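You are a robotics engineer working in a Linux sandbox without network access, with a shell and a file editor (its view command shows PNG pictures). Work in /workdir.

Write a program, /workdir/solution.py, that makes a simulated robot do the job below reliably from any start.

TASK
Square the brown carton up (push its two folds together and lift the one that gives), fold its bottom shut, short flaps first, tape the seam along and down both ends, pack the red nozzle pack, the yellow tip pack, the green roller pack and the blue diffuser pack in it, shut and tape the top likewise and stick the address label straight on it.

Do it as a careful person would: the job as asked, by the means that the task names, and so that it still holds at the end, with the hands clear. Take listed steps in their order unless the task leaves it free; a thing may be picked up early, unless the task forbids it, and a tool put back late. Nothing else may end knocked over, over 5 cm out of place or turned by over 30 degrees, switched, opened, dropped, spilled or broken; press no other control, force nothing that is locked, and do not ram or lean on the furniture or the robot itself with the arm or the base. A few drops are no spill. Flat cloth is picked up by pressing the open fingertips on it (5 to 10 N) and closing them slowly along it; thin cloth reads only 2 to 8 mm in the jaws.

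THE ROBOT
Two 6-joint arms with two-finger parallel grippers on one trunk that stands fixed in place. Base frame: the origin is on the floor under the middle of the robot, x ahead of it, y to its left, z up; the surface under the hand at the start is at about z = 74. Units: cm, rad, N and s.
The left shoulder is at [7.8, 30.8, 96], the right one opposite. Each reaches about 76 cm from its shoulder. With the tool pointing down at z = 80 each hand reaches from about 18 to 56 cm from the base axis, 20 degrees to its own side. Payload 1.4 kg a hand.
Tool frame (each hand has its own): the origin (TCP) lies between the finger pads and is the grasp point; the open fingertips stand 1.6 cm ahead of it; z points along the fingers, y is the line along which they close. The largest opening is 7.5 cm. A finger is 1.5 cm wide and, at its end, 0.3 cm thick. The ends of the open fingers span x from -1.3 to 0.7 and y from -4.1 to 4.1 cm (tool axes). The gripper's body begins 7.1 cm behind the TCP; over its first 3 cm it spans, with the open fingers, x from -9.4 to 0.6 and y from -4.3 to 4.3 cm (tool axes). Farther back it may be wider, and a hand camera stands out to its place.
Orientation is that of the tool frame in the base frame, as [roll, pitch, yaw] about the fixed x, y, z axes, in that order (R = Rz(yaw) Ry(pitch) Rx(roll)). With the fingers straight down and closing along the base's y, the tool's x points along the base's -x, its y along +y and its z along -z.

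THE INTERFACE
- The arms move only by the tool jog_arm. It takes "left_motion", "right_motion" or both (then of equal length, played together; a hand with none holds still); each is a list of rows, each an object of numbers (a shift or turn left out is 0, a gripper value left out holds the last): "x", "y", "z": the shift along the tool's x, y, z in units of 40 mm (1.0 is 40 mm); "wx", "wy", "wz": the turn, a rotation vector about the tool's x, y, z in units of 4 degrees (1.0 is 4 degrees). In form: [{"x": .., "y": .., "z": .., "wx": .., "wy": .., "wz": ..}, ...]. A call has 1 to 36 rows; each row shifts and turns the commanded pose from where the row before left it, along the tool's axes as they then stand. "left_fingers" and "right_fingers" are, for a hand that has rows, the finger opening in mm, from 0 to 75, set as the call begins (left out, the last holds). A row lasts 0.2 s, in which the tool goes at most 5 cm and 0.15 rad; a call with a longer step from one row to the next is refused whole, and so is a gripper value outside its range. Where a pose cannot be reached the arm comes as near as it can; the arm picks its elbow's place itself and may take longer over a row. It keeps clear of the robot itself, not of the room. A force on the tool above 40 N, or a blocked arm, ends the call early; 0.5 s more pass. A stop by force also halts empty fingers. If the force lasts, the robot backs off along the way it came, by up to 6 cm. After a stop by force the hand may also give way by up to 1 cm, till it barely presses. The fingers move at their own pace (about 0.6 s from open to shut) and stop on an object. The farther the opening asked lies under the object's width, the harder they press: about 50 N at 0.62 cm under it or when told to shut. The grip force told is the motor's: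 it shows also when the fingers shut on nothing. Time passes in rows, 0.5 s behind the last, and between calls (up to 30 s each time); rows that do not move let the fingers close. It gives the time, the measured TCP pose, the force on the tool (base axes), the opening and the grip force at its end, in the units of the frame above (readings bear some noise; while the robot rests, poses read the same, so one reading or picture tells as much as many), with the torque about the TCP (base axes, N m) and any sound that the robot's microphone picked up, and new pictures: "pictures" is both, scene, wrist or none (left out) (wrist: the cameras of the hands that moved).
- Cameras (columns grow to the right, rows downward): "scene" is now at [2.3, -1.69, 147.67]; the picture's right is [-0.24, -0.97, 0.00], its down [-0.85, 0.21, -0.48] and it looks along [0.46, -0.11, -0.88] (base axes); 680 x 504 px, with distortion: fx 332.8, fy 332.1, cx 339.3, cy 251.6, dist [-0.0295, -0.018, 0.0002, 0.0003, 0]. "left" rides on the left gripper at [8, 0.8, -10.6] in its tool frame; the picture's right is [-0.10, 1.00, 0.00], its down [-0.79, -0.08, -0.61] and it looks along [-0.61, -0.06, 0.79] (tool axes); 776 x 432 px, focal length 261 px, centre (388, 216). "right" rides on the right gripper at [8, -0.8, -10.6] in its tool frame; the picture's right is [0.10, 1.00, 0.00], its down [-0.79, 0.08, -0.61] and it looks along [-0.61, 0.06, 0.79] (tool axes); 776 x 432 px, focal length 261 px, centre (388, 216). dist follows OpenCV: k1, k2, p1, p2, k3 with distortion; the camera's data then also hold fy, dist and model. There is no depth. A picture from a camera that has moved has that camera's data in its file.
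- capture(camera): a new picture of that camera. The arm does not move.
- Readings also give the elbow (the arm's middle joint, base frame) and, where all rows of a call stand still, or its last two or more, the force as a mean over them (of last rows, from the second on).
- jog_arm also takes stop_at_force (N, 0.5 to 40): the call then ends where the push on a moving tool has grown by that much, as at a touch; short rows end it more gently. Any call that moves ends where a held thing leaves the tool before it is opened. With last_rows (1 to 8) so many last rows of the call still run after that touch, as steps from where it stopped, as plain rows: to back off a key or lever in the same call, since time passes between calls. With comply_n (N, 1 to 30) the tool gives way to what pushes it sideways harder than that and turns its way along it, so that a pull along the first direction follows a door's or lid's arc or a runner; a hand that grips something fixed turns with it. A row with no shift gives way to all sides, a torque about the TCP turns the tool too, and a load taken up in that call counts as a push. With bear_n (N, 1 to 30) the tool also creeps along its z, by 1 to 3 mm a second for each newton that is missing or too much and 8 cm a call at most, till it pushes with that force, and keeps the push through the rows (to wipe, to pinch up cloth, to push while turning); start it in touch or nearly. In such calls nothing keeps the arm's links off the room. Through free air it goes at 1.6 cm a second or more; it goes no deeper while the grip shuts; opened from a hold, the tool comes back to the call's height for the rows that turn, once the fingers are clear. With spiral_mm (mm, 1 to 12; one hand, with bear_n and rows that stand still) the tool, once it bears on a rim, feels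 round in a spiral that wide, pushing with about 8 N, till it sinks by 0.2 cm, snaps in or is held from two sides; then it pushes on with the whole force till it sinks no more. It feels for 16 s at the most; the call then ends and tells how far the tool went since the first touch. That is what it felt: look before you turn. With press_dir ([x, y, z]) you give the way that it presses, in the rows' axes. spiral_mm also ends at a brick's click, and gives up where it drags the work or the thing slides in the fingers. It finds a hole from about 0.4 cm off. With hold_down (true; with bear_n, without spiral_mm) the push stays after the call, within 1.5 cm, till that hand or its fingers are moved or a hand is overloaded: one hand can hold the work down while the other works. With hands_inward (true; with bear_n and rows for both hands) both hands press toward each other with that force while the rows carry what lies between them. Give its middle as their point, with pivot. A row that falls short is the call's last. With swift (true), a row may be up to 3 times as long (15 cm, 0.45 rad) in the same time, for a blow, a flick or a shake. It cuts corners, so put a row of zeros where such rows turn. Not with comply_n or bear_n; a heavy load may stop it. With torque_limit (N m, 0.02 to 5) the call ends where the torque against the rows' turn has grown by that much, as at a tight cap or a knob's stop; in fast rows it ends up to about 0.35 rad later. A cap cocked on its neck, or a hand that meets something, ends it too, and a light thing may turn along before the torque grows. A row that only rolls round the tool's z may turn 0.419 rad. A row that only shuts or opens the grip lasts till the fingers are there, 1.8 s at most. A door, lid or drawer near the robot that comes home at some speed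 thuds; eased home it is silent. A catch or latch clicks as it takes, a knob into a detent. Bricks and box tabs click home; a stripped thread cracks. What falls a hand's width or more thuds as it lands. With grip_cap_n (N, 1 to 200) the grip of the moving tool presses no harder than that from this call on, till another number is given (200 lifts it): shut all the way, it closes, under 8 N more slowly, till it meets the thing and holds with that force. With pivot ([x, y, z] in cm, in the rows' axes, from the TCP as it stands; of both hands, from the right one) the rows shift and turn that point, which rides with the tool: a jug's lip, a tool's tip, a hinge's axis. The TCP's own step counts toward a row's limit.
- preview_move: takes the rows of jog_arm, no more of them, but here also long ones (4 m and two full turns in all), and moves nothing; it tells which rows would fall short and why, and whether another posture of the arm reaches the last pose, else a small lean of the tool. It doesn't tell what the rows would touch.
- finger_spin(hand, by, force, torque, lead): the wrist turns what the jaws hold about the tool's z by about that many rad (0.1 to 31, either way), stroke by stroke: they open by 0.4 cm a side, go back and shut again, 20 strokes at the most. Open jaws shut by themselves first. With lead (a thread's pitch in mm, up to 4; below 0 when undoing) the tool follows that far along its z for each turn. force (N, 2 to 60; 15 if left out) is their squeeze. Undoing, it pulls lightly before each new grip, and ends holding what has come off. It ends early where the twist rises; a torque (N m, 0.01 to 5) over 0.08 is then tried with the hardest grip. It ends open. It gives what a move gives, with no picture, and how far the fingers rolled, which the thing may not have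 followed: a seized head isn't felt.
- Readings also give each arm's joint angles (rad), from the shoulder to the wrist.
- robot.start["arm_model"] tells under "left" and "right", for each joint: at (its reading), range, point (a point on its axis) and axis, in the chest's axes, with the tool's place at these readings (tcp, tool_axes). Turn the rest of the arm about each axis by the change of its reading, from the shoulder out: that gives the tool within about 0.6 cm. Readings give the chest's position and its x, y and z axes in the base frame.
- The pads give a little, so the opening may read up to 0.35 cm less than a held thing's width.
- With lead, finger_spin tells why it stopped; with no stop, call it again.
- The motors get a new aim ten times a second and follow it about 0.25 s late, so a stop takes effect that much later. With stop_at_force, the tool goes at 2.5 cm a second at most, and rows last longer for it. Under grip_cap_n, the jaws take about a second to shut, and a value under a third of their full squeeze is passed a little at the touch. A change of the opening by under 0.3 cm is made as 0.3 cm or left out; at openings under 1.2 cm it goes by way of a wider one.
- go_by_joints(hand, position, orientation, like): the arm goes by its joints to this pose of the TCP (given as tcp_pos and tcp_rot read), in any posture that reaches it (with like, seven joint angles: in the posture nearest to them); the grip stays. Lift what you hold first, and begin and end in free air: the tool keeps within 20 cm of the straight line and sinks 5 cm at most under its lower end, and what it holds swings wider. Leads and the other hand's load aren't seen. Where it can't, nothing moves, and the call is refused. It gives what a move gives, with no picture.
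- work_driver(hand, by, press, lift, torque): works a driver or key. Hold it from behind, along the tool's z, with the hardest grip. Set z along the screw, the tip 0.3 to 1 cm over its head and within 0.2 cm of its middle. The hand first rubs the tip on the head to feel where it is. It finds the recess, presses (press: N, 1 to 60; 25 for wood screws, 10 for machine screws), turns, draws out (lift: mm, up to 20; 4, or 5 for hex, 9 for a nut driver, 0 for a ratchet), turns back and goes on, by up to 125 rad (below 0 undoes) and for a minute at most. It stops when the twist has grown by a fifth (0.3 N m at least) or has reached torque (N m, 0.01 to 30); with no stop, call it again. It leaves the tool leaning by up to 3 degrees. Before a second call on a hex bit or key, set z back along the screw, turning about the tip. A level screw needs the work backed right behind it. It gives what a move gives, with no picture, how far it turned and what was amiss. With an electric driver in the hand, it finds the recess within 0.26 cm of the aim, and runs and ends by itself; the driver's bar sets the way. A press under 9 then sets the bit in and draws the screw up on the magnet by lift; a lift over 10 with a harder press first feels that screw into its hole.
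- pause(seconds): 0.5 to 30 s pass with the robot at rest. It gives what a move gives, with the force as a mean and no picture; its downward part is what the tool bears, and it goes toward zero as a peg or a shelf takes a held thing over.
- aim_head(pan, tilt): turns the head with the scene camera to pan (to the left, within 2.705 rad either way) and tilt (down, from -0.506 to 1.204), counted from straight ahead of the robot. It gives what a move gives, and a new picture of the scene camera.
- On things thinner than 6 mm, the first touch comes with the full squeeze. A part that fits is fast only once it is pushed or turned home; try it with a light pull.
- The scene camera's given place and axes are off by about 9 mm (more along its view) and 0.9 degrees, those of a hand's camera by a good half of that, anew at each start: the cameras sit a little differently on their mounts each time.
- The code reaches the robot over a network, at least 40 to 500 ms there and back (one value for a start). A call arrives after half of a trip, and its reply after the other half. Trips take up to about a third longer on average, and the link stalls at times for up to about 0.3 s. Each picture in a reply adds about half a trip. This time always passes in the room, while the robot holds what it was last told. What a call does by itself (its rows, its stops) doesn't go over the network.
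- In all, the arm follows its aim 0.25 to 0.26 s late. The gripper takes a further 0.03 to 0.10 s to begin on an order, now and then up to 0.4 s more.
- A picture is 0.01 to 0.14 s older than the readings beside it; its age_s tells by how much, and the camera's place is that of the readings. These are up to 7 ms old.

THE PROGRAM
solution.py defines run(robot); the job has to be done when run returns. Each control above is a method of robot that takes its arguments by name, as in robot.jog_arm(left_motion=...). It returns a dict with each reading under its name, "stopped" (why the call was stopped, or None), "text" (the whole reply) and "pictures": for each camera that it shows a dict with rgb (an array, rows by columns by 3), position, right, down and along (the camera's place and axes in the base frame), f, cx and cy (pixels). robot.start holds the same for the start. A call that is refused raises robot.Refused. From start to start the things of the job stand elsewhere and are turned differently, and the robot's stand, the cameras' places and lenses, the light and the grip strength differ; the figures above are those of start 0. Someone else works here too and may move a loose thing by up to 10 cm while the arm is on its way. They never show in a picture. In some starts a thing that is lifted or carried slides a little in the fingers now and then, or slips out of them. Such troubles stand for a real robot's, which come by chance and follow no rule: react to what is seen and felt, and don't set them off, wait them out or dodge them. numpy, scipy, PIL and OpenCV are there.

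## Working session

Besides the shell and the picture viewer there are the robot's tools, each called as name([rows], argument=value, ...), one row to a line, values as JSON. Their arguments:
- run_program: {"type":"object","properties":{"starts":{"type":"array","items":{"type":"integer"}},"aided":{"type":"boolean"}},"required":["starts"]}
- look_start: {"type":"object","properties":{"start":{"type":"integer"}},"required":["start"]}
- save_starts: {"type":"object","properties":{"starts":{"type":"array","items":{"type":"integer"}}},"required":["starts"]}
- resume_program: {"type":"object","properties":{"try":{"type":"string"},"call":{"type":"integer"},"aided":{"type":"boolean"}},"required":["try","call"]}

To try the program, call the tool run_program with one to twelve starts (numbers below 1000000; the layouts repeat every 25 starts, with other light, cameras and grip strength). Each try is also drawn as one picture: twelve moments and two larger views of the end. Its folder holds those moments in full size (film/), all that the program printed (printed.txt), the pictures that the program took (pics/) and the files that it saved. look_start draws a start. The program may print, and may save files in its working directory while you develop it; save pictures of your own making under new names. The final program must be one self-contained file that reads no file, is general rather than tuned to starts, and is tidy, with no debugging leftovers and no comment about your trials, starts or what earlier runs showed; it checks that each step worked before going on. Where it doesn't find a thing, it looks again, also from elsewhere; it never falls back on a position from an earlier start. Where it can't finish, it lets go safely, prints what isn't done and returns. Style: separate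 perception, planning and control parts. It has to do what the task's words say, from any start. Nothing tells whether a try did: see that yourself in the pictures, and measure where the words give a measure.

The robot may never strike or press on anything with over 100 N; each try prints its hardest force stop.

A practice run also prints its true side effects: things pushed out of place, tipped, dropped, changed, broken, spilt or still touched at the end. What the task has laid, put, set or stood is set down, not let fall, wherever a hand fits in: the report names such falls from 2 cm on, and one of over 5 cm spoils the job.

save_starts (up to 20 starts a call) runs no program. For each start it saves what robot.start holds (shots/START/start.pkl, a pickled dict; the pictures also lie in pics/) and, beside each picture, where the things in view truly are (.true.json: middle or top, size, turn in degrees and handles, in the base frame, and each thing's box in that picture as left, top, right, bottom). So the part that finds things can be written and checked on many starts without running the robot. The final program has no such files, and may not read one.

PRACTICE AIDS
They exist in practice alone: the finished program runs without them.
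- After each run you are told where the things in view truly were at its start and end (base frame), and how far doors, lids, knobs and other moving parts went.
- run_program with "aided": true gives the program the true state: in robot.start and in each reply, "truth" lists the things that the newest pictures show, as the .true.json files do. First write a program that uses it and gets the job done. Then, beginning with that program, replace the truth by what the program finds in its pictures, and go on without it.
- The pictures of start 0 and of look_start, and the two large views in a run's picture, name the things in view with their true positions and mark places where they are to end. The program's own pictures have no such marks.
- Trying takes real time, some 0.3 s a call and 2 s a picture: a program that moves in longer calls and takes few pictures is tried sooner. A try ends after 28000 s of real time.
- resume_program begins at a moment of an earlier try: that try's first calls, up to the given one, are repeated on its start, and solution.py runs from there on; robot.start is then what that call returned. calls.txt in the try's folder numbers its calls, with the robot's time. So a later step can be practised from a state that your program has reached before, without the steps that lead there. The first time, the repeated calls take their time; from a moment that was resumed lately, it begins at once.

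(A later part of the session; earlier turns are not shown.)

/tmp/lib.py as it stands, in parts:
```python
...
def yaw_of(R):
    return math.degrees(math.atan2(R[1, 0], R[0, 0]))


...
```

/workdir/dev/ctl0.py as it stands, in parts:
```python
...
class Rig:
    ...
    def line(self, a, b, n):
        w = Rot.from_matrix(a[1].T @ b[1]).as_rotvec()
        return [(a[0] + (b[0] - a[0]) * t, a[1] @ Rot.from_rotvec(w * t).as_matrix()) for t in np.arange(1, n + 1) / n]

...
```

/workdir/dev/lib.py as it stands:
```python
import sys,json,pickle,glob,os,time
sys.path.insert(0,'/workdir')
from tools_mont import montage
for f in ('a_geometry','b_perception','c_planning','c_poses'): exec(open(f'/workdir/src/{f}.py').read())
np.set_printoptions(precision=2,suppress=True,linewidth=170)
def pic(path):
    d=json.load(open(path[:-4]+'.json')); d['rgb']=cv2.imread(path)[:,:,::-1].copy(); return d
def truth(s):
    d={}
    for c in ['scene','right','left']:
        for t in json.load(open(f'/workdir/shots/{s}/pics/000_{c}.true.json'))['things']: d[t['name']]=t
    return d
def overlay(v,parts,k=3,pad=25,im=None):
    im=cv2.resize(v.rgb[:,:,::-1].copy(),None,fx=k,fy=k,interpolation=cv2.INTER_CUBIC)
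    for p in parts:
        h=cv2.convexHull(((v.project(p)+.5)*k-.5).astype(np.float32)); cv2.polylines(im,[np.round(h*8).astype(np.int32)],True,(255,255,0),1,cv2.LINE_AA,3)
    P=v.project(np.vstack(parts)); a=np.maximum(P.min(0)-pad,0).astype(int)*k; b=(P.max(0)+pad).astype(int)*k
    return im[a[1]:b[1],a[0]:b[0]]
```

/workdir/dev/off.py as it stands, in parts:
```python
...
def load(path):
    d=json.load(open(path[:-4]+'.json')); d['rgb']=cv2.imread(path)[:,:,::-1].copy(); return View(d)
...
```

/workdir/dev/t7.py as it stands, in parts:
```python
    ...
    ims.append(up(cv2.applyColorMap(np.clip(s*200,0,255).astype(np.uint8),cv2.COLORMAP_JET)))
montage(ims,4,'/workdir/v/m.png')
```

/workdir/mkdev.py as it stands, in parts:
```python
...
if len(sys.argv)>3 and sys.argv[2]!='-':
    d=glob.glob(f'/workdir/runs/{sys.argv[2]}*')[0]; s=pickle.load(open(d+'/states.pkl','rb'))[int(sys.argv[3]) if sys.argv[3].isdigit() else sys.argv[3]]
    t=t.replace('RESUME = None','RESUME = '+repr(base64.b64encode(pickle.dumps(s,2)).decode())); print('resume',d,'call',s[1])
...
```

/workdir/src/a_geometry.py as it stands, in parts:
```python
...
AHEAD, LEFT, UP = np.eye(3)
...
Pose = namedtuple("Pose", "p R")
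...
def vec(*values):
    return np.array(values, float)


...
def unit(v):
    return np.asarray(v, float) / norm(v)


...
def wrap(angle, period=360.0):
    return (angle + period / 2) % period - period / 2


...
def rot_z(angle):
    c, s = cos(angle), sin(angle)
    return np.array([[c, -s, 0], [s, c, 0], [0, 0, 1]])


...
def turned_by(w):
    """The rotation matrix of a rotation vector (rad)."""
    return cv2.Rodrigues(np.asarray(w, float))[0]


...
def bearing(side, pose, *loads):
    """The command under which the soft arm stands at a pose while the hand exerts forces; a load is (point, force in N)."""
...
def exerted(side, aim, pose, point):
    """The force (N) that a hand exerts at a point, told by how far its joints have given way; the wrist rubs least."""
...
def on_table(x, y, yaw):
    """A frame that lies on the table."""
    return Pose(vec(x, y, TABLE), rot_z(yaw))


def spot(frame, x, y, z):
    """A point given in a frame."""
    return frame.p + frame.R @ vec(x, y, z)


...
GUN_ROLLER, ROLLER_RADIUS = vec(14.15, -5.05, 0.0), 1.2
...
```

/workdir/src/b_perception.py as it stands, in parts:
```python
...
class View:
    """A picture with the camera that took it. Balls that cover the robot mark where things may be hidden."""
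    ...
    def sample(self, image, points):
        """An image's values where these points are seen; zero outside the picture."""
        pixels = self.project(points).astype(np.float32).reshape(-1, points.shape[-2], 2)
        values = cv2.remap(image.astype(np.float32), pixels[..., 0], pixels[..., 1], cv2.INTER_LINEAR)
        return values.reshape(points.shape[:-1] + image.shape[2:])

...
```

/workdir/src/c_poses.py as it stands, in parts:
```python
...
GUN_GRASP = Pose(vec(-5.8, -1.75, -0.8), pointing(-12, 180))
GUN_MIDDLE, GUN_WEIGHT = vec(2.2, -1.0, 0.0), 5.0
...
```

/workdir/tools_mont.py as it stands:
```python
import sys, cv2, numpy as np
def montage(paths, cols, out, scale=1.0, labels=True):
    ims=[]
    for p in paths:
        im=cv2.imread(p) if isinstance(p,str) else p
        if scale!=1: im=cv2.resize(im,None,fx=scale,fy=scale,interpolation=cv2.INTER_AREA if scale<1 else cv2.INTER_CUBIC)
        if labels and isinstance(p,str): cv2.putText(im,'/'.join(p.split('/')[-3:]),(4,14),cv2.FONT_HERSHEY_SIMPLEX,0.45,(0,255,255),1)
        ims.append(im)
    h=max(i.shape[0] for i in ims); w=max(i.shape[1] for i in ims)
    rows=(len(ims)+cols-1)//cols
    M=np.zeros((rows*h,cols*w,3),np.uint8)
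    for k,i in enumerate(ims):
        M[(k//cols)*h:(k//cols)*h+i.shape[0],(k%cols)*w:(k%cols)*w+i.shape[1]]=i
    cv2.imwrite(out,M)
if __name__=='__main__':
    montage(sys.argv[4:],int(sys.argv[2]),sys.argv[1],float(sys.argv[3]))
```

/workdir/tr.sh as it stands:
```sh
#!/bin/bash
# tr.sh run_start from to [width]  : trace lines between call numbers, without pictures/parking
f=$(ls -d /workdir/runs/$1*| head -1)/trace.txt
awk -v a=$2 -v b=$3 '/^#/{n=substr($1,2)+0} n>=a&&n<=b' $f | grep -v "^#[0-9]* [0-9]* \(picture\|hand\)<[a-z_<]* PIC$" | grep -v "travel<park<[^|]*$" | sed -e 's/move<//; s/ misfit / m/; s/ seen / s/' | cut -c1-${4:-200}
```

```bash
cd /workdir; cat > dev/roller.py <<'E'
# python3 dev/roller.py run_start from to : true roller course
from lib import *
def course(run,a,b):
    L=pickle.load(open(glob.glob(f'/workdir/runs/{run}*')[0]+'/log.pkl','rb')); T={}
    for n,name,ch,x,aim in L:
        fresh=[t['name'] for t in x.get('truth') or []]
        for t in x.get('truth') or []: T[t['name']]=t
        if a<=n<=b and 'right_tcp_pos' in x and 'red tape gun' in fresh and (ch.startswith('move<go') or x.get('heard')):
            g=T['red tape gun']; c=vec(*g['centre']); R=Rotation.from_euler('xyz',x['right_tcp_rot']).as_matrix(); Rg=R@GUN_GRASP.R.T
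            u,v=unit(Rg@vec(-9.35,-1.75,0)),unit(vec(*g['handles'][0])-c); G=turned_by(np.cross(u,v))@Rg
            C=T['brown carton']; yaw=C['yaw']+90
            if abs(wrap(yaw))>110: yaw+=180
            B=rot_z(yaw); o=vec(*C['centre'][:2],74)+(B@vec(7.85,0,0) if C['tilt']>45 and C['centre'][2]>85 else 0)
            o=BOX(T) or Pose(o,B)
            r=o.R.T@(c+G@GUN_ROLLER-o.p); ax=o.R.T@G[:,0]; z=o.R.T@G[:,2]
            rd=o.R.T@(vec(*x['right_tcp_pos'])+Rg@(GUN_ROLLER-GUN_GRASP.p)-o.p)
            print(n,'roller',r.round(1),'off',(r-rd).round(1),'lam %.0f roll %.0f yaw %.0f'%(np.degrees(np.arctan2(-ax[1],-ax[2])),np.degrees(np.arcsin(z[2])),np.degrees(np.arcsin(-z[1]))),'box',o.p[:2].round(1),round(yaw_of(o.R)),x.get('heard') or '')
def BOX(T): return None
if __name__=='__main__': course(sys.argv[1],int(sys.argv[2]),int(sys.argv[3]))
E
cd dev; python3 roller.py 075_start3 128 172; python3 - <<'E'
import pickle
L=pickle.load(open('/workdir/runs/075_start3/log.pkl','rb'))
for n,name,ch,x,aim in L:
    if n in (182,): 
        for t in x['truth']: print(t)
E
```

```text
128 roller [ -0.3 -19.7  14.9] off [-0.4 -1.4 -0.6] lam -7 roll 4 yaw 1 box [44.3 -8. ] 57 
137 roller [ -0.3 -15.5  11.8] off [-0.5 -1.5 -0.6] lam -8 roll 4 yaw 0 box [44.4 -7.8] 57 
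138 roller [ -0.3 -15.2  12.1] off [-0.6 -1.3 -0.5] lam -9 roll 4 yaw 1 box [44.4 -7.8] 57 
139 roller [ -0.4 -12.4  12.4] off [-0.6 -2.1 -0.5] lam -9 roll 4 yaw 2 box [44.4 -7.8] 57 
140 roller [ -0.3 -12.3  12.4] off [-0.8 -2.  -0.6] lam -7 roll 4 yaw 1 box [44.4 -7.8] 57 
141 roller [ -0.2 -12.4  14.4] off [-0.7 -1.9 -0.6] lam -7 roll 4 yaw 1 box [44.4 -7.8] 57 rip
142 roller [ -0.3 -12.2  16.4] off [-0.7 -1.7 -0.5] lam -7 roll 4 yaw 1 box [44.4 -7.8] 57 rip
143 roller [ -0.6 -12.3  17.1] off [-0.8 -1.8 -0.6] lam -7 roll 5 yaw 0 box [44.4 -7.8] 57 
144 roller [ -0.6 -12.3  17.8] off [-0.8 -1.9 -0.5] lam -7 roll 5 yaw 0 box [44.4 -7.8] 57 
145 roller [ -0.5 -11.5  18.6] off [-0.7 -1.7 -0.5] lam -9 roll 4 yaw 0 box [44.4 -7.8] 57 
146 roller [-0.9 -7.4 19.3] off [-0.5 -1.8 -0.6] lam -14 roll 6 yaw 4 box [44.4 -7.8] 57 
147 roller [-0.4 -7.6 19.1] off [-0.6 -1.4 -0.3] lam -11 roll 4 yaw 1 box [44.4 -7.8] 57 rip
148 roller [-0.4 -7.1 19.1] off [-0.8 -1.4 -0.3] lam -6 roll 5 yaw -0 box [44.4 -7.8] 57 rip
149 roller [-0.4 -5.9 19.1] off [-0.9 -1.5 -0.4] lam -1 roll 5 yaw -1 box [44.4 -7.8] 57 
150 roller [-0.7 -4.  19.2] off [-1.1 -1.5 -0.2] lam 3 roll 5 yaw -1 box [44.4 -7.8] 57 rip
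153 roller [-0.7 -1.9 19.1] off [-1.2 -1.5 -0.2] lam 10 roll 4 yaw -2 box [44.4 -7.9] 57 rip
154 roller [-1.   0.3 19.1] off [-1.3 -1.6 -0.1] lam 18 roll 4 yaw -2 box [44.3 -7.9] 57 rip, rip
155 roller [-1.   2.2 19.1] off [-1.4 -1.7  0.2] lam 29 roll 4 yaw -3 box [44.3 -7.9] 57 rip
156 roller [-0.9  4.2 19.1] off [-1.3 -1.9  0.4] lam 39 roll 3 yaw -4 box [44.3 -8. ] 57 rip
157 roller [-1.2  6.2 19.2] off [-1.2 -1.9  0.9] lam 49 roll 3 yaw -4 box [44.3 -8. ] 57 
158 roller [-1.   7.8 19.1] off [-1.3 -1.7  1.1] lam 58 roll 2 yaw -5 box [44.3 -8. ] 57 
162 roller [-0.9  9.3 19.1] off [-1.1 -1.7  1.2] lam 58 roll 2 yaw -4 box [44.3 -8. ] 57 
163 roller [-0.8 11.1 19. ] off [-1.1 -1.7  1.2] lam 58 roll 2 yaw -4 box [44.3 -8. ] 57 snap, rip
164 roller [-1.3 13.2 17.3] off [-1.1 -1.6  1. ] lam 56 roll 3 yaw -3 box [44.4 -7.8] 57 
165 roller [-0.6 12.8 15.7] off [-1.  -1.5  1.2] lam 59 roll 1 yaw -4 box [44.4 -7.8] 57 
166 roller [-0.6 12.9 15.1] off [-0.8 -1.1  1. ] lam 58 roll 1 yaw -3 box [44.4 -7.8] 57 rip
167 roller [-0.3 12.8 13.3] off [-0.8 -1.2  1. ] lam 58 roll 1 yaw -3 box [44.4 -7.8] 57 rip
168 roller [-0.6 12.7 11.7] off [-0.9 -1.3  1.1] lam 58 roll 0 yaw -3 box [44.4 -7.8] 57 
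169 roller [-0.7 12.8 11.2] off [-1.  -1.6  0.7] lam 48 roll 1 yaw -3 box [44.4 -7.9] 57 
170 roller [-0.3 12.9 11.5] off [-1.1 -1.7  0.3] lam 40 roll 1 yaw -2 box [44.4 -7.9] 57 snap
171 roller [-1.5 15.8 12.2] off [-1.5 -2.2  0.4] lam 39 roll 2 yaw -3 box [44.4 -8. ] 57 
{'name': 'brown carton', 'centre': [40.0, -14.6, 86.6], 'size': [22.0, 10.1, 0.4], 'yaw': -33.0, 'tilt': 90, 'foot_top_z': [81.6, 91.7]}
{'name': 'red nozzle pack', 'centre': [63.9, 27.3, 75.5], 'size': [8.0, 5.4, 3.0], 'yaw': -44.0, 'tilt': 0, 'foot_top_z': [74.0, 77.0]}
{'name': 'brown carton inside', 'top': [44.3, -8.2, 91.1], 'size': [20.8, 13.8], 'yaw': -33.0}
{'name': 'yellow tip pack', 'centre': [41.1, 30.0, 75.4], 'size': [6.2, 4.2, 2.8], 'yaw': -179.0, 'tilt': 0, 'foot_top_z': [74.0, 76.8]}
{'name': 'green roller pack', 'centre': [51.0, 27.9, 75.6], 'size': [4.6, 4.6, 3.2], 'yaw': 0.0, 'tilt': 0, 'foot_top_z': [74.0, 77.2]}
{'name': 'blue diffuser pack', 'centre': [45.6, 20.0, 75.5], 'size': [7.2, 3.6, 3.0], 'yaw': 81.0, 'tilt': 0, 'foot_top_z': [74.0, 77.0]}
{'name': 'address label', 'centre': [66.7, 5.0, 81.5], 'size': [7.6, 11.4, 0.0], 'yaw': -67.0, 'tilt': 0, 'foot_top_z': [81.4, 81.6]}
{'name': 'red tape gun', 'centre': [48.7, -56.8, 76.9], 'size': [30.7, 12.5, 5.8], 'yaw': 40.0, 'tilt': 0, 'foot_top_z': [74.0, 79.8], 'handles': [[42.6, -64.1, 76.9]]}
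{'name': 'brown carton front bottom flap', 'centre': [42.2, -11.4, 91.7], 'handles': [[40.8, -6.9, 91.7]], 'moves': 'turns', 'axis': [-0.83, 0.55, 0.0], 'pivot': [40.0, -14.6, 91.7], 'now': 90.2, 'shut_open': [90.0, 0.0]}
{'name': 'brown carton front top flap', 'centre': [40.0, -14.6, 77.8], 'handles': [[40.0, -14.6, 74.8]], 'moves': 'turns', 'axis': [0.83, -0.55, 0.0], 'pivot': [40.0, -14.6, 81.6], 'now': 0.0, 'shut_open': [90.0, 0.0]}
```

```bash
cd /workdir; for r in 060 061 062 063 064 065 066 067 068; do echo == $r $(ls runs/${r}_start5 | tr '\n' ' '); grep -h "^[0-9]* [-0-9.]* [-0-9.]* (" runs/${r}_start5/printed.txt | sed -e 's/box \[.*F \[/F [/; s/off \[[^]]*\]//' | cut -c1-130 | tail -22; done | head -150
```

```text
== 060 calls.txt film film.png log.pkl pics printed.txt solution.py truth.pkl
41 -14.0 12.4 (0, 0) true [  0.3 -14.4  12.6]  lam -6 roll -1 yaw -0 F [ 1.3  0.1 -0.5]  
43 -12.6 12.4 (5, 0) true [ -0.6 -12.7  12.9]  lam -7 roll -1 yaw 0 F [ 0.7  4.5 -0.8]  
45 -12.6 17.4 (4, 0) true [ -0.  -12.3  18.2]  lam -6 roll -2 yaw 0 F [ 1.3  3.7 -1.4]  
47 -12.6 17.9 (3.5, 0) true [-1.2 -7.3 19.1]  lam -13 roll 0 yaw 3 F [ 1.4  0.6 -1.8]  
49 -10.0 19.1 (0, -5) true [-0.9 -9.2 19.1]  lam -8 roll 0 yaw 0 F [ 1.9 -0.2 -5.3]  
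51 -7.0 19.1 (0, -6) true [-0.1 -8.2 19.1]  lam -0 roll -1 yaw -1 F [ 1.4  0.5 -5.9]  
53 -4.0 19.1 (0, -6) true [-0.2 -4.8 19.1]  lam 5 roll -1 yaw -1 F [ 0.5  0.6 -5.4]  
57 0.0 19.1 (0, -6) true [-0.5 -0.6 19.1]  lam 19 roll -0 yaw -0 F [-0.5  0.1 -4.5]  
59 4.0 19.1 (0, -6) true [-0.6  3.9 19. ]  lam 39 roll 0 yaw 0 F [ 0.6 -0.4 -5.3]  
61 7.5 19.1 (0, -6) true [ 0.3  7.2 19. ]  lam 59 roll 0 yaw 1 F [-0.7  0.9 -4. ]  
== 061 calls.txt film film.png log.pkl pics printed.txt solution.py truth.pkl
== 062 calls.txt film film.png log.pkl pics printed.txt solution.py truth.pkl
== 063 calls.txt film film.png log.pkl pics printed.txt solution.py truth.pkl
== 064 calls.txt film film.png log.pkl pics printed.txt solution.py truth.pkl
47 -7.0 19.1 (0, -6) true [-0.3 -8.3 19.1]  lam -0 roll -1 yaw -1 F [ 1.   0.4 -5.5]  
49 -4.0 19.1 (0, -6) true [-0.2 -5.1 19. ]  lam 5 roll -0 yaw -1 F [ 0.6  0.5 -5.3]  
53 0.0 19.1 (0, -6) true [-0.7 -0.1 19.1]  lam 19 roll 1 yaw -1 F [-0.6  0.2 -4.5]  
55 4.0 19.1 (0, -6) true [-0.4  3.7 19.1]  lam 39 roll 1 yaw -0 F [-1.2  0.7 -3.7]  
57 7.5 19.1 (0, -6) true [ 0.   7.4 19. ]  lam 59 roll 1 yaw -1 F [-0.5  0.7 -4.1]  
61 9.5 19.1 (0, -7) true [-0.4  7.9 19.1]  lam 61 roll 1 yaw -1 F [-1.8  3.1 -4.6]  
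64 10.5 19.1 (0, -7) true [-0.3  8.6 19.1]  lam 62 roll 1 yaw -1 F [-1.2  3.  -4.9]  
66 11.0 19.1 (0, -7) true [-0.2  9.  19. ]  lam 62 roll 1 yaw -1 F [-2.2  4.1 -4.1]  
68 11.5 19.1 (0, -7) true [-0.3  9.6 19.1]  lam 62 roll 1 yaw -1 F [-2.5  4.2 -4.2]  
70 12.0 19.1 (0, -7) true [-0.3  9.8 19.2]  lam 63 roll 1 yaw -1 F [-1.9  3.5 -5. ]  
72 12.5 19.1 (0, -7) true [-0.4 10.5 19.1]  lam 63 roll 1 yaw -1 F [-1.7  3.4 -5.2]  
74 13.0 19.1 (0, -7) true [-0.3 11.  19.1]  lam 63 roll 2 yaw -1 F [-1.7  3.6 -4.8]  
76 13.5 19.1 (0, -7) true [-0.3 11.4 19.1]  lam 63 roll 2 yaw -1 F [-1.8  3.5 -5. ]  
78 14.0 19.1 (0, -7) true [-0.  14.4 15.5]  lam 57 roll 2 yaw -0 F [-0.9  1.  -1.7]  
80 12.6 15.5 (-5, 0) true [-1.1  8.3 18.5]  lam 67 roll 1 yaw -4 F [-1.8  1.9 -0.5]  
83 12.6 14.9 (-5, 0) true [-0.9  8.1 18.3]  lam 67 roll 0 yaw -4 F [-1.2  0.6 -2. ]  
85 12.6 11.9 (-5, 0) true [-1.1  7.5 14.3]  lam 68 roll 2 yaw -4 F [-2.6  3.5  0.2]  
88 12.6 10.9 (-4, 0) true [-0.4  7.5 12.2]  lam 57 roll 1 yaw -4 F [-2.5  3.5  1.3]  
90 12.6 10.9 (-3, 0) true [ 0.1  8.2 11.9]  lam 45 roll 0 yaw -3 F [-1.4  2.1  1. ]  
93 13.0 10.9 (-3, 0) true [ 1.   8.3 11.9]  lam 36 roll -1 yaw -3 F [-0.9  1.7  0.9]  
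96 17.0 10.9 (0, 0) true [ 1.7 15.5 11.4]  lam 32 roll -1 yaw -0 F [ 0.5  0.7 -0.8]  
99 19.0 20.9 (0, 0) true [-0.7 15.1 12.6]  lam 33 roll 4 yaw -1 F [ 0.1 -0.6 -5.3]  
== 065 calls.txt film film.png log.pkl pics printed.txt solution.py truth.pkl
== 066 calls.txt film film.png log.pkl pics printed.txt solution.py truth.pkl
== 067 calls.txt film film.png log.pkl pics printed.txt solution.py truth.pkl
== 068 calls.txt film film.png log.pkl pics printed.txt solution.py truth.pkl
```

resume_program(try="075_start3", call=182, aided=true)

```text
start 3: the program ran to its end; ended at 969 s after 159 calls; force stops 0; side effects: none; picture: runs/080_start3/film.png
truly, at the start (base frame, cm): brown carton middle [38.7, -19.5, 74.2], turned -80.0 degrees; red nozzle pack middle [55.0, -3.6, 75.5], turned 16.0 degrees; brown carton inside top [34.3, -20.3, 81.8], turned -80.0 degrees; yellow tip pack middle [34.5, -1.4, 75.4], turned 147.0 degrees; green roller pack middle [42.4, -2.2, 75.6], turned 8.0 degrees; blue diffuser pack middle [45.7, 17.2, 75.5], turned 76.0 degrees; address label middle [66.6, 5.0, 81.5], turned -67.0 degrees; brown carton left wall middle [38.0, -16.0, 74.8], turned to 2.0 degrees (shut 90.0, open 0.0); brown carton left bottom flap middle [29.7, -17.6, 74.8], turned to 0.0 degrees (shut 90.0, open 0.0); brown carton front bottom flap middle [29.9, -21.1, 74.2], turned to 0.0 degrees (shut 90.0, open 0.0); brown carton left top flap middle [46.4, -14.5, 74.8], turned to 0.0 degrees (shut 90.0, open 0.0); brown carton front top flap middle [47.4, -17.9, 74.2], turned to 0.0 degrees (shut 90.0, open 0.0); brown carton back wall middle [41.4, -34.2, 75.1], turned to 178.0 degrees (shut 90.0, open 0.0); brown carton back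 bottom flap middle [32.6, -35.8, 75.1], turned to 0.0 degrees (shut 90.0, open 0.0); brown carton back top flap middle [50.1, -32.6, 75.1], turned to 0.0 degrees (shut 90.0, open 0.0)
truly, at the end (base frame, cm): brown carton middle [51.5, -10.4, 79.2], turned -88.0 degrees; yellow tip pack middle [48.0, -17.3, 76.1], turned 92.0 degrees; blue diffuser pack middle [48.2, -10.1, 76.0], turned -90.0 degrees; address label middle [66.7, 5.0, 81.5], turned -67.0 degrees; red tape gun middle [48.7, -56.8, 76.9], turned 40.0 degrees; brown carton right wall middle [44.2, -21.5, 79.2], turned to 92.2 degrees (shut 90.0, open 0.0); brown carton right top flap middle [44.3, -17.9, 85.2], turned to 70.0 degrees (shut 90.0, open 0.0); brown carton back top flap middle [36.2, -10.3, 88.1], turned to 0.8 degrees (shut 90.0, open 0.0)
truly, parts that move: brown carton left wall turns from 90 (shut) to 0 (open) degrees: 2 at the start, 2 to 134.8 on the way, 92.2 at the end; brown carton left bottom flap turns from 90 (shut) to 0 (open) degrees: 0 at the start, 0 to 148.9 on the way, 89.7 at the end; brown carton front bottom flap turns from 90 (shut) to 0 (open) degrees: 0 at the start, -1.5 to 90.4 on the way, 90.1 at the end; brown carton left top flap turns from 90 (shut) to 0 (open) degrees: 0 at the start, -1.5 to 23.8 on the way, 10.2 at the end; brown carton front top flap turns from 90 (shut) to 0 (open) degrees: 0 at the start, -1.6 to 2.8 on the way, 0.3 at the end; brown carton back wall turns from 90 (shut) to 0 (open) degrees: 178 at the start, 45.2 to 178 on the way, 87.8 at the end; brown carton back bottom flap turns from 90 (shut) to 0 (open) degrees: 0 at the start, -1.5 to 90.3 on the way, 90 at the end; brown carton back top flap turns from 90 (shut) to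 0 (open) degrees: 0 at the start, -1.1 to 3.8 on the way, 0.8 at the end
FAILED folding its top shut: a short flap is not folded | 969 s, 341 calls, 36 pics | ['a finger has landed on the red pack @ take_pack < pack', 'a short flap is not folded @ fold_short_flaps < attempt', 'a short flap is not folded @ fold_short_flaps < attempt', 'a short flap is not folded @ fold_short_flaps < attempt', 'a short flap is not folded @ fold_short_flaps < attempt']
```

```bash
cd /workdir; ./tr.sh 080_start3 182 290 190 | grep -v "find_\(gun\|label\|pack \)\|settle<" | head -120
```

```text
#183 509 travel<approach<squeeze_along L[28.7 0.4 93.5] F[-1 -2 2] g0.0 R[54.2 -27.7 88.1] F[-6 2 1] g0.0 | C=[40. -14.6 86.6],-33,t90 | red=[63.9 27.3 75.5],-44,t0 | yellow=[41.1 30. 75.4],
#184 512 travel<approach<squeeze_along L[31.3 0.4 85.1] F[-2 1 1] g0.0 R[56.3 -17.3 84.4] F[-2 0 0] g0.0 | label feeder=[69.1 6. 77.7],-67,t0
    find_carton  [44.2 -8.  57.6 90.4 91.1 84.2 90.6] m0.01 s0.96
#186 520 squeeze_along<shift_box<roll_box L[44. 8.1 85.3] F[-4 8 0] g0.0 R[41.2 -15.7 84.7] F[0 -9 0] g0.0 | C=[35.4 -4.1 86.6],-92,t90
#187 522 squeeze_along<shift_box<roll_box L[44.1 11. 84.7] F[-3 1 0] g0.0 R[40.8 -19.3 84.2] F[0 1 2] g0.0
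#188 522 picture<scene<find<see_carton PIC | rB=91
    find_carton  [43.2 -4.1 -1.8 90.4 90.  90.  90. ] m0.02 s0.96
#189 527 travel<approach<squeeze_along L[43. 11.4 85.9] F[2 0 -1] g0.0 R[41.7 -19.6 85.6] F[1 -1 -2] g0.0
    find_carton  [43.2 -4.1 -1.8 89.6 89.7 89.7 90. ] m0.02 s0.97
#191 536 squeeze_along<roll_box L[43.3 8.1 86. ] F[-4 7 0] g0.0 R[42.9 -16.4 85.8] F[1 -7 0] g0.0 | C=[42.9 -4.1 92.7],-88,t167
#192 538 squeeze_along<roll_box L[43.5 8.2 83.2] F[-2 6 2] g0.0 R[43.1 -16.4 82.6] F[-1 -7 0] g0.0 | C=[44.8 -4.3 89.6],-87,t179
#193 540 squeeze_along<roll_box L[43.6 11.4 82.6] F[-2 0 0] g0.0 R[43.1 -19.5 82.5] F[-5 1 1] g0.0
#194 540 picture<scene<find<see_carton PIC | rT=-0
    find_carton  [41.1 -4.5  2.6] m0.02 s0.95
=== STEP 6 standing it upright at call 194
--- attempt roll_box at call 194
#195 548 travel<approach<squeeze_along L[42.1 11.2 82.4] F[0 0 0] g0.0 R[43.5 -19.9 82.4] F[-1 0 2] g0.0
    find_carton  [41.1 -4.4  2.9] m0.02 s0.94
#197 557 squeeze_along<roll_box L[43. 8.1 84.1] F[-4 6 0] g0.0 R[43.4 -16.1 83.9] F[-4 -6 0] g0.0 | C=[51.2 -3.9 83.2],-86,t99
#198 559 squeeze_along<roll_box L[43.3 8.1 81.5] F[-2 6 1] g0.0 R[43.6 -16.1 81.4] F[0 -6 0] g0.0 | C=[51.3 -3.9 79.4],-86,t90
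#199 562 squeeze_along<roll_box L[43.5 11.3 80.9] F[0 0 -1] g0.0 R[43.6 -19.3 81.3] F[-2 0 2] g0.0
    find_carton  [43.8 -3.8  2.4  1.8 -2.2 -2.1  1.7] m0.01 s0.98
=== STEP 7 packing the red pack at call 200
--- attempt pack at call 200
#201 570 travel<take_pack<pack L[65.7 25.5 81.6] F[7 0 -1] g0.0 R[20.1 -50.1 98.3] F[0 3 0] g0.0
    find_pack_below red [ 64.   27.1 134.9] m0.01 s1.00
#206 576 take_pack<pack L[66.1 25.4 77.7] F[-7 1 1] g7.5
TROUBLE a finger has landed on the red pack @ take_pack < pack
#207 577 free_hands L[66. 25.5 78. ] F[-10 0 1] g7.5 R[20.2 -50.1 98.6] F[-1 1 0] g0.0
#208 581 travel<park<free_hands L[20.3 49.8 98.1] F[2 2 0] g5.3 R[20.1 -50. 98.2] F[-1 -1 1] g0.0 | red=[18.4 46.9 96.7],56,t23
    find_carton  [43.7 -3.8  2.1  2.5 -1.2  0.6  1.4] m0.01 s0.98
#214 593 travel<take_pack<pack L[65.2 25.6 81.5] F[-9 -1 -1] g5.3 | red=[63.3 27.2 79.1],-43,t2
    find_pack_below red [ 63.5  27.2 135.3] m0.01 s1.00
#218 598 take_pack<pack L[65.3 25.7 76.6] F[0 0 1] g7.5
#219 601 grip<take_pack<pack L[65.3 25.7 76.4] F[-1 -1 0] g5.4
#220 603 take_pack<pack L[64.6 25.5 79.9] F[11 1 -3] g5.4 | red=[62.6 27.3 79. ],-44,t2
#221 608 travel<pack L[43.5 -9.2 95.1] F[1 -1 -1] g5.4 | red=[43.5 -6.4 93.9],-87,t5
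#223 614 pack L[41. -5.9 79.9] F[6 -5 -2] g5.4 | red=[41.1 -2.8 80. ],-90,t24
#224 615 pack L[41. -5.6 77.4] F[-3 2 0] g5.4 | red=[41.1 -2.7 77.6],-90,t24
#225 617 grip<let_go<pack L[41.1 -5.7 77.3] F[1 -1 -1] g6.3 | red=[41. -2.4 76.1],-90,t3
#226 621 pack L[43.9 -9.4 95.5] F[-5 4 -2] g6.3
=== STEP 8 packing the yellow pack at call 226
--- attempt pack at call 226
#227 627 travel<take_pack<pack L[40. 29.9 81.8] F[-2 0 1] g0.0
    find_pack_below yellow [41.3 29.8 -0.7] m0.02 s0.97
#230 631 take_pack<pack L[39.9 29.9 76.4] F[0 0 2] g7.5
#231 636 grip<take_pack<pack L[39.9 29.9 76.3] F[-1 -1 0] g4.2
#232 638 take_pack<pack L[39.2 30. 80.7] F[1 0 -2] g4.2 | yellow=[40.3 30. 79.6],-179,t2
#233 644 travel<pack L[43.6 -9.1 95.3] F[-6 4 -4] g4.2 | yellow=[43.7 -10.3 93.9],94,t5
#236 650 pack L[46.8 -9.6 80. ] F[3 -2 -1] g4.2 | yellow=[47. -10.5 78.6],94,t10
#237 652 pack L[47.8 -10. 77.9] F[0 0 2] g4.2 | yellow=[48.1 -11.1 76.5],93,t12
#238 655 grip<let_go<pack L[47.7 -10.1 77.9] F[0 -1 0] g5.1 | red=[41.4 -2.6 76.1],-89,t4 | yellow=[48.3 -11. 76.1],94,t0
#239 659 pack L[44. -9.4 95.5] F[-5 4 -4] g5.1
=== STEP 9 packing the green pack at call 239
--- attempt pack at call 239
#240 663 travel<take_pack<pack L[50.9 28.6 81.7] F[-2 0 0] g0.0
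    find_pack_below green [51.  27.7 -1. ] m0.00 s0.98
#243 667 take_pack<pack L[51.2 28.4 76.4] F[0 0 1] g7.5
#244 671 grip<take_pack<pack L[51.2 28.6 76.2] F[2 1 -1] g4.6
#245 673 take_pack<pack L[51. 28.3 80.5] F[8 1 -2] g4.6 | green=[50.8 27.9 79.8],0,t1
#246 677 travel<pack L[43.5 -9.2 95.4] F[-4 4 -3] g4.6 | green=[43.6 -9.6 94.5],4,t6
#250 685 pack L[41. -9.8 80. ] F[-1 -1 0] g4.6 | green=[41. -9.9 79.1],4,t7
#251 687 pack L[41.2 -10.4 77.5] F[5 -3 1] g4.6 | green=[41.3 -10.5 76.5],5,t6
#252 689 grip<let_go<pack L[41.2 -10.4 77.5] F[0 0 1] g5.5 | green=[41. -10.5 76.3],5,t0
#253 692 pack L[43.8 -9.4 95.6] F[-5 4 -2] g5.5
=== STEP 10 packing the blue pack at call 253
--- attempt pack at call 253
#254 701 travel<take_pack<pack L[46.6 22.7 84.6] F[-4 1 1] g0.0
#255 702 travel<take_pack<pack L[45.9 22.3 81.5] F[-5 1 1] g0.0
    find_pack_below blue [45.5 19.5 79.6] m0.00 s0.98
#258 706 take_pack<pack L[46. 21.2 76.7] F[1 1 1] g7.5
#259 710 grip<take_pack<pack L[45.9 21.2 76.5] F[3 -1 0] g3.6
#260 712 take_pack<pack L[45.7 21.2 80.9] F[1 0 -1] g3.6 | blue=[45.6 19.9 79.9],81,t0
#261 720 travel<pack L[43.5 6.2 108.4] F[0 0 -1] g3.6 | blue=[43.2 7.2 106.6],-63,t26
#262 726 travel<pack L[43.9 -9.3 95.7] F[-6 5 -3] g3.6 | blue=[44.1 -8. 93.9],-89,t23
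#264 731 pack L[47.8 -5.6 80.5] F[-5 5 -1] g3.6 | blue=[47.9 -3.8 79.6],-86,t12
#265 733 pack L[47.9 -5.6 77.4] F[-2 1 2] g3.6 | blue=[48. -3.8 76.4],-86,t13
#266 735 grip<let_go<pack L[48. -5.6 77.2] F[0 -1 1] g4.5 | blue=[48.3 -3.8 76. ],-88,t3
#267 739 pack L[44.1 -9.5 95.4] F[2 -1 0] g4.5
=== STEP 11 folding its top shut at call 267
--- attempt fold_short_flaps at call 267
#268 746 travel<approach<fold_short_flaps L[43.1 12. 90.2] F[-6 1 0] g0.0 R[44.1 -20.1 90.1] F[-3 1 0] g0.0
    find_carton  [44.1 -3.8  2.9  0.5 -1.5 -0.5  2.1] m0.01 s0.98
#271 752 fold_short_flaps<fold L[43.9 4.6 84.9] F[-1 3 20] g0.0 R[43.6 -11.9 80.4] F[0 3 2] g0.0 | C=[51.8 -7.6 79.2],-88,t90 | red=[41.7 -5.9 76.1],-92,t3 | yellow=[48.2 -14.5 76.1],92,t0 |
#275 772 pause<fold_short_flaps<fold
#276 776 fold_short_flaps<fold L[43.5 10.3 90.7] F[0 0 0] g0.0 R[44.2 -17.9 90.4] F[-1 1 0] g0.0 | rT=70 | lT=10
    find_carton  [ 45.5 -10.4  -2.8 101.4 103.   16.3   3.3] m0.01 s0.92
TROUBLE a short flap is not folded @ fold_short_flaps < attempt
#278 778 free_hands<fold L[43.7 10.3 90.6] F[-5 2 -2] g0.0 R[44.2 -17.9 90.4] F[2 1 -1] g0.0
    find_carton  [ 45.5 -10.1  -2.4  89.9  89.9   0.5   2.9] m0.02 s0.96
#282 791 travel<approach<squeeze_along L[46.4 5.2 85.4] F[-6 0 0] g0.0 R[44.6 -25.5 85. ] F[2 -1 0] g0.0
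    find_carton  [ 45.5 -10.2  -2.4  89.8  89.8   1.9   2.9] m0.02 s0.96
#286 798 squeeze_along<shift_box<fold_short_flaps L[42.9 7.7 85.1] F[5 7 0] g0.0 R[43.5 -16.5 84.9] F[2 -8 0] g0.0 | C=[50.6 -4.3 79.2],-87,t90 | red=[40.4 -2.9 76.1],-90,t3 | yellow=[47.1 -
#287 800 squeeze_along<shift_box<fold_short_flaps L[43.1 11.3 84.7] F[0 -1 0] g0.0 R[43.3 -19.4 85.2] F[-2 1 0] g0.0
    find_carton  [43.1 -4.4  2.5 90.4 89.1  2.8  1.5] m0.02 s0.96
#289 807 travel<approach<fold_short_flaps L[42.5 11.4 89.8] F[2 0 0] g0.0 R[43.7 -20.5 89.9] F[2 0 0] g0.0
    find_carton  [43.1 -4.4  2.6 90.2 90.6  2.5  1.9] m0.02 s0.96
```

View /workdir/runs/080_start3/film.png

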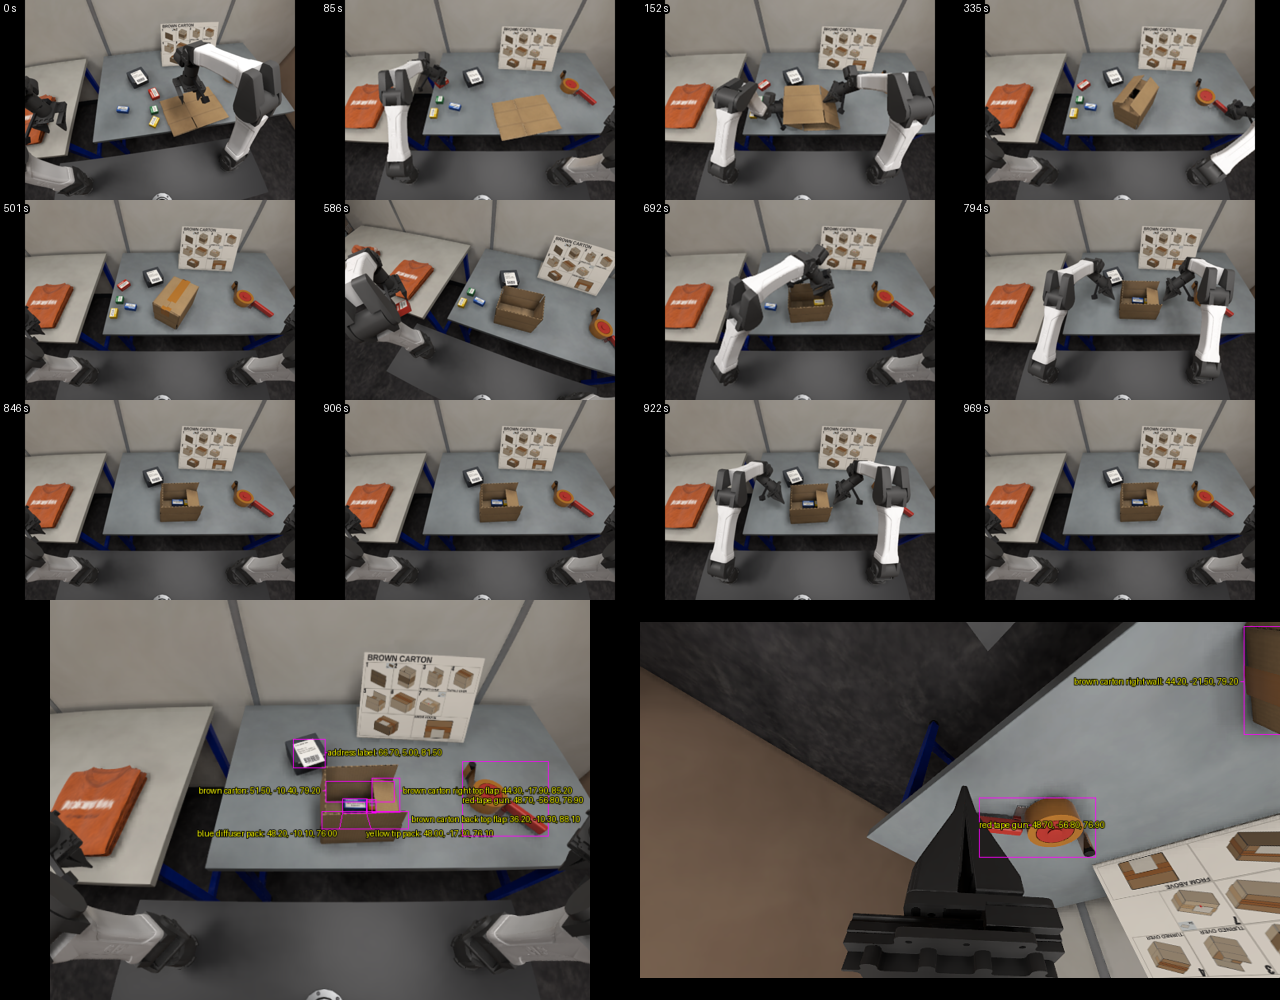

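```bash
cd /workdir/dev; python3 - <<'E'
s=open('roller.py').read()
s=s.replace("            print(n,'roller'","            now=Pose(vec(*x['right_tcp_pos']),R); pt=o.p+o.R@rd; A=Pose(*aim['right'])\n            F=o.R.T@(exerted('right',A,now,pt)-exerted('right',bearing('right',now,(pt+Rg@(GUN_MIDDLE-GUN_ROLLER),UP*5)),now,pt))\n            print(n,'F',F.round(1),'roller'")
s=s.replace("    for n,name,ch,x,aim in L:\n","    for k,(n,name,ch,x,aim) in enumerate(L):\n        aim=L[min(k+1,len(L)-1)][4]\n")
open('roller.py','w').write(s)
E
python3 roller.py 075_start3 137 172 | cut -c1-150
cat > flat.py <<'E'
# rectified top and end wall: flat.py pic x y yaw top [mount from states]
from lib import *
def rect(path,box,top,mount):
    v=View(pic(path),mount); k=0.05
    ys=np.arange(-13,11.35,k); xs=np.arange(-9,9,k)
    P=np.array([[spot(box,x,y,top) for y in ys]+[spot(box,x,11.35,top-z) for z in np.arange(0,9,k)] for x in xs])
    im=v.sample(v.rgb,P)[:,:,::-1].astype(np.uint8).copy()
    for y in range(-12,21,2): c=int((y+13)/k); cv2.line(im,(c,0),(c,10),(255,255,255),1); cv2.putText(im,str(y),(c-8,24),0,0.4,(255,255,255),1)
    return im
def mount_of(run):
    s=pickle.load(open(glob.glob(f'/workdir/runs/{run}*')[0]+'/states.pkl','rb')); return np.array(list(s.values())[-1][2][1]['eyes'][1]['mount'][1])
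if __name__=='__main__':
    run=sys.argv[1]; d=glob.glob(f'/workdir/runs/{run}*')[0]; fs=sorted(glob.glob(d+'/pics/*_scene.png'))
    ims=[rect(fs[int(i)],on_table(*map(float,sys.argv[2:5])),float(sys.argv[5]),mount_of(run)) for i in sys.argv[6:] or [-1]]
    montage(ims,2,'/workdir/v/m.png')
E
python3 flat.py 075_start3 44.3 -8 57.3 17.85
```

```text
137 F [ 0.7 -0.1 -0.2] roller [ -0.3 -15.5  11.8] off [-0.5 -1.5 -0.6] lam -8 roll 4 yaw 0 box [44.4 -7.8] 57 
138 F [ 0.2 -0.1  0.1] roller [ -0.3 -15.2  12.1] off [-0.6 -1.3 -0.5] lam -9 roll 4 yaw 1 box [44.4 -7.8] 57 
139 F [-0.4  4.  -0.3] roller [ -0.4 -12.4  12.4] off [-0.6 -2.1 -0.5] lam -9 roll 4 yaw 2 box [44.4 -7.8] 57 
140 F [ 0.4  4.9 -0.5] roller [ -0.3 -12.3  12.4] off [-0.8 -2.  -0.6] lam -7 roll 4 yaw 1 box [44.4 -7.8] 57 
141 F [-1.5  3.8  0.4] roller [ -0.2 -12.4  14.4] off [-0.7 -1.9 -0.6] lam -7 roll 4 yaw 1 box [44.4 -7.8] 57 rip
142 F [-1.8  3.8  0.6] roller [ -0.3 -12.2  16.4] off [-0.7 -1.7 -0.5] lam -7 roll 4 yaw 1 box [44.4 -7.8] 57 rip
143 F [-1.   3.5  0.4] roller [ -0.6 -12.3  17.1] off [-0.8 -1.8 -0.6] lam -7 roll 5 yaw 0 box [44.4 -7.8] 57 
144 F [-0.3  3.5 -0.1] roller [ -0.6 -12.3  17.8] off [-0.8 -1.9 -0.5] lam -7 roll 5 yaw 0 box [44.4 -7.8] 57 
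145 F [ 0.5  3.2 -1. ] roller [ -0.5 -11.5  18.6] off [-0.7 -1.7 -0.5] lam -9 roll 4 yaw 0 box [44.4 -7.8] 57 
146 F [ 0.9  0.8 -0.7] roller [-0.9 -7.4 19.3] off [-0.5 -1.8 -0.6] lam -14 roll 6 yaw 4 box [44.4 -7.8] 57 
147 F [ 0.7 -0.4 -7. ] roller [-0.4 -7.6 19.1] off [-0.6 -1.4 -0.3] lam -11 roll 4 yaw 1 box [44.4 -7.8] 57 rip
148 F [ 0.6  0.3 -6.8] roller [-0.4 -7.1 19.1] off [-0.8 -1.4 -0.3] lam -6 roll 5 yaw -0 box [44.4 -7.8] 57 rip
149 F [ 0.8  0.6 -6.4] roller [-0.4 -5.9 19.1] off [-0.9 -1.5 -0.4] lam -1 roll 5 yaw -1 box [44.4 -7.8] 57 
150 F [ 0.2  0.6 -6. ] roller [-0.7 -4.  19.2] off [-1.1 -1.5 -0.2] lam 3 roll 5 yaw -1 box [44.4 -7.8] 57 rip
153 F [-0.6  0.6 -5.5] roller [-0.7 -1.9 19.1] off [-1.2 -1.5 -0.2] lam 10 roll 4 yaw -2 box [44.4 -7.9] 57 rip
154 F [-0.1  0.5 -6. ] roller [-1.   0.3 19.1] off [-1.3 -1.6 -0.1] lam 18 roll 4 yaw -2 box [44.3 -7.9] 57 rip, rip
155 F [-1.   0.9 -5.1] roller [-1.   2.2 19.1] off [-1.4 -1.7  0.2] lam 29 roll 4 yaw -3 box [44.3 -7.9] 57 rip
156 F [-0.6  0.6 -5.4] roller [-0.9  4.2 19.1] off [-1.3 -1.9  0.4] lam 39 roll 3 yaw -4 box [44.3 -8. ] 57 rip
157 F [ 0.2  0.2 -5.5] roller [-1.2  6.2 19.2] off [-1.2 -1.9  0.9] lam 49 roll 3 yaw -4 box [44.3 -8. ] 57 
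158 F [ 0.9 -0.4 -6.5] roller [-1.   7.8 19.1] off [-1.3 -1.7  1.1] lam 58 roll 2 yaw -5 box [44.3 -8. ] 57 
162 F [-0.9  1.4 -5. ] roller [-0.9  9.3 19.1] off [-1.1 -1.7  1.2] lam 58 roll 2 yaw -4 box [44.3 -8. ] 57 
163 F [-0.9  1.4 -5.2] roller [-0.8 11.1 19. ] off [-1.1 -1.7  1.2] lam 58 roll 2 yaw -4 box [44.3 -8. ] 57 snap, rip
164 F [ 1.4 -1.4 -3.9] roller [-1.3 13.2 17.3] off [-1.1 -1.6  1. ] lam 56 roll 3 yaw -3 box [44.4 -7.8] 57 
165 F [-0.  -0.7 -0.5] roller [-0.6 12.8 15.7] off [-1.  -1.5  1.2] lam 59 roll 1 yaw -4 box [44.4 -7.8] 57 
166 F [ 0.5 -4.8 -1. ] roller [-0.6 12.9 15.1] off [-0.8 -1.1  1. ] lam 58 roll 1 yaw -3 box [44.4 -7.8] 57 rip
167 F [ 0.6 -5.  -1. ] roller [-0.3 12.8 13.3] off [-0.8 -1.2  1. ] lam 58 roll 1 yaw -3 box [44.4 -7.8] 57 rip
168 F [ 0.1 -4.9 -1. ] roller [-0.6 12.7 11.7] off [-0.9 -1.3  1.1] lam 58 roll 0 yaw -3 box [44.4 -7.8] 57 
169 F [ 0.2 -4.1 -1.3] roller [-0.7 12.8 11.2] off [-1.  -1.6  0.7] lam 48 roll 1 yaw -3 box [44.4 -7.9] 57 
170 F [-1.9 -2.8  0.1] roller [-0.3 12.9 11.5] off [-1.1 -1.7  0.3] lam 40 roll 1 yaw -2 box [44.4 -7.9] 57 snap
171 F [-1.2  0.3  0.6] roller [-1.5 15.8 12.2] off [-1.5 -2.2  0.4] lam 39 roll 2 yaw -3 box [44.4 -8. ] 57 
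```

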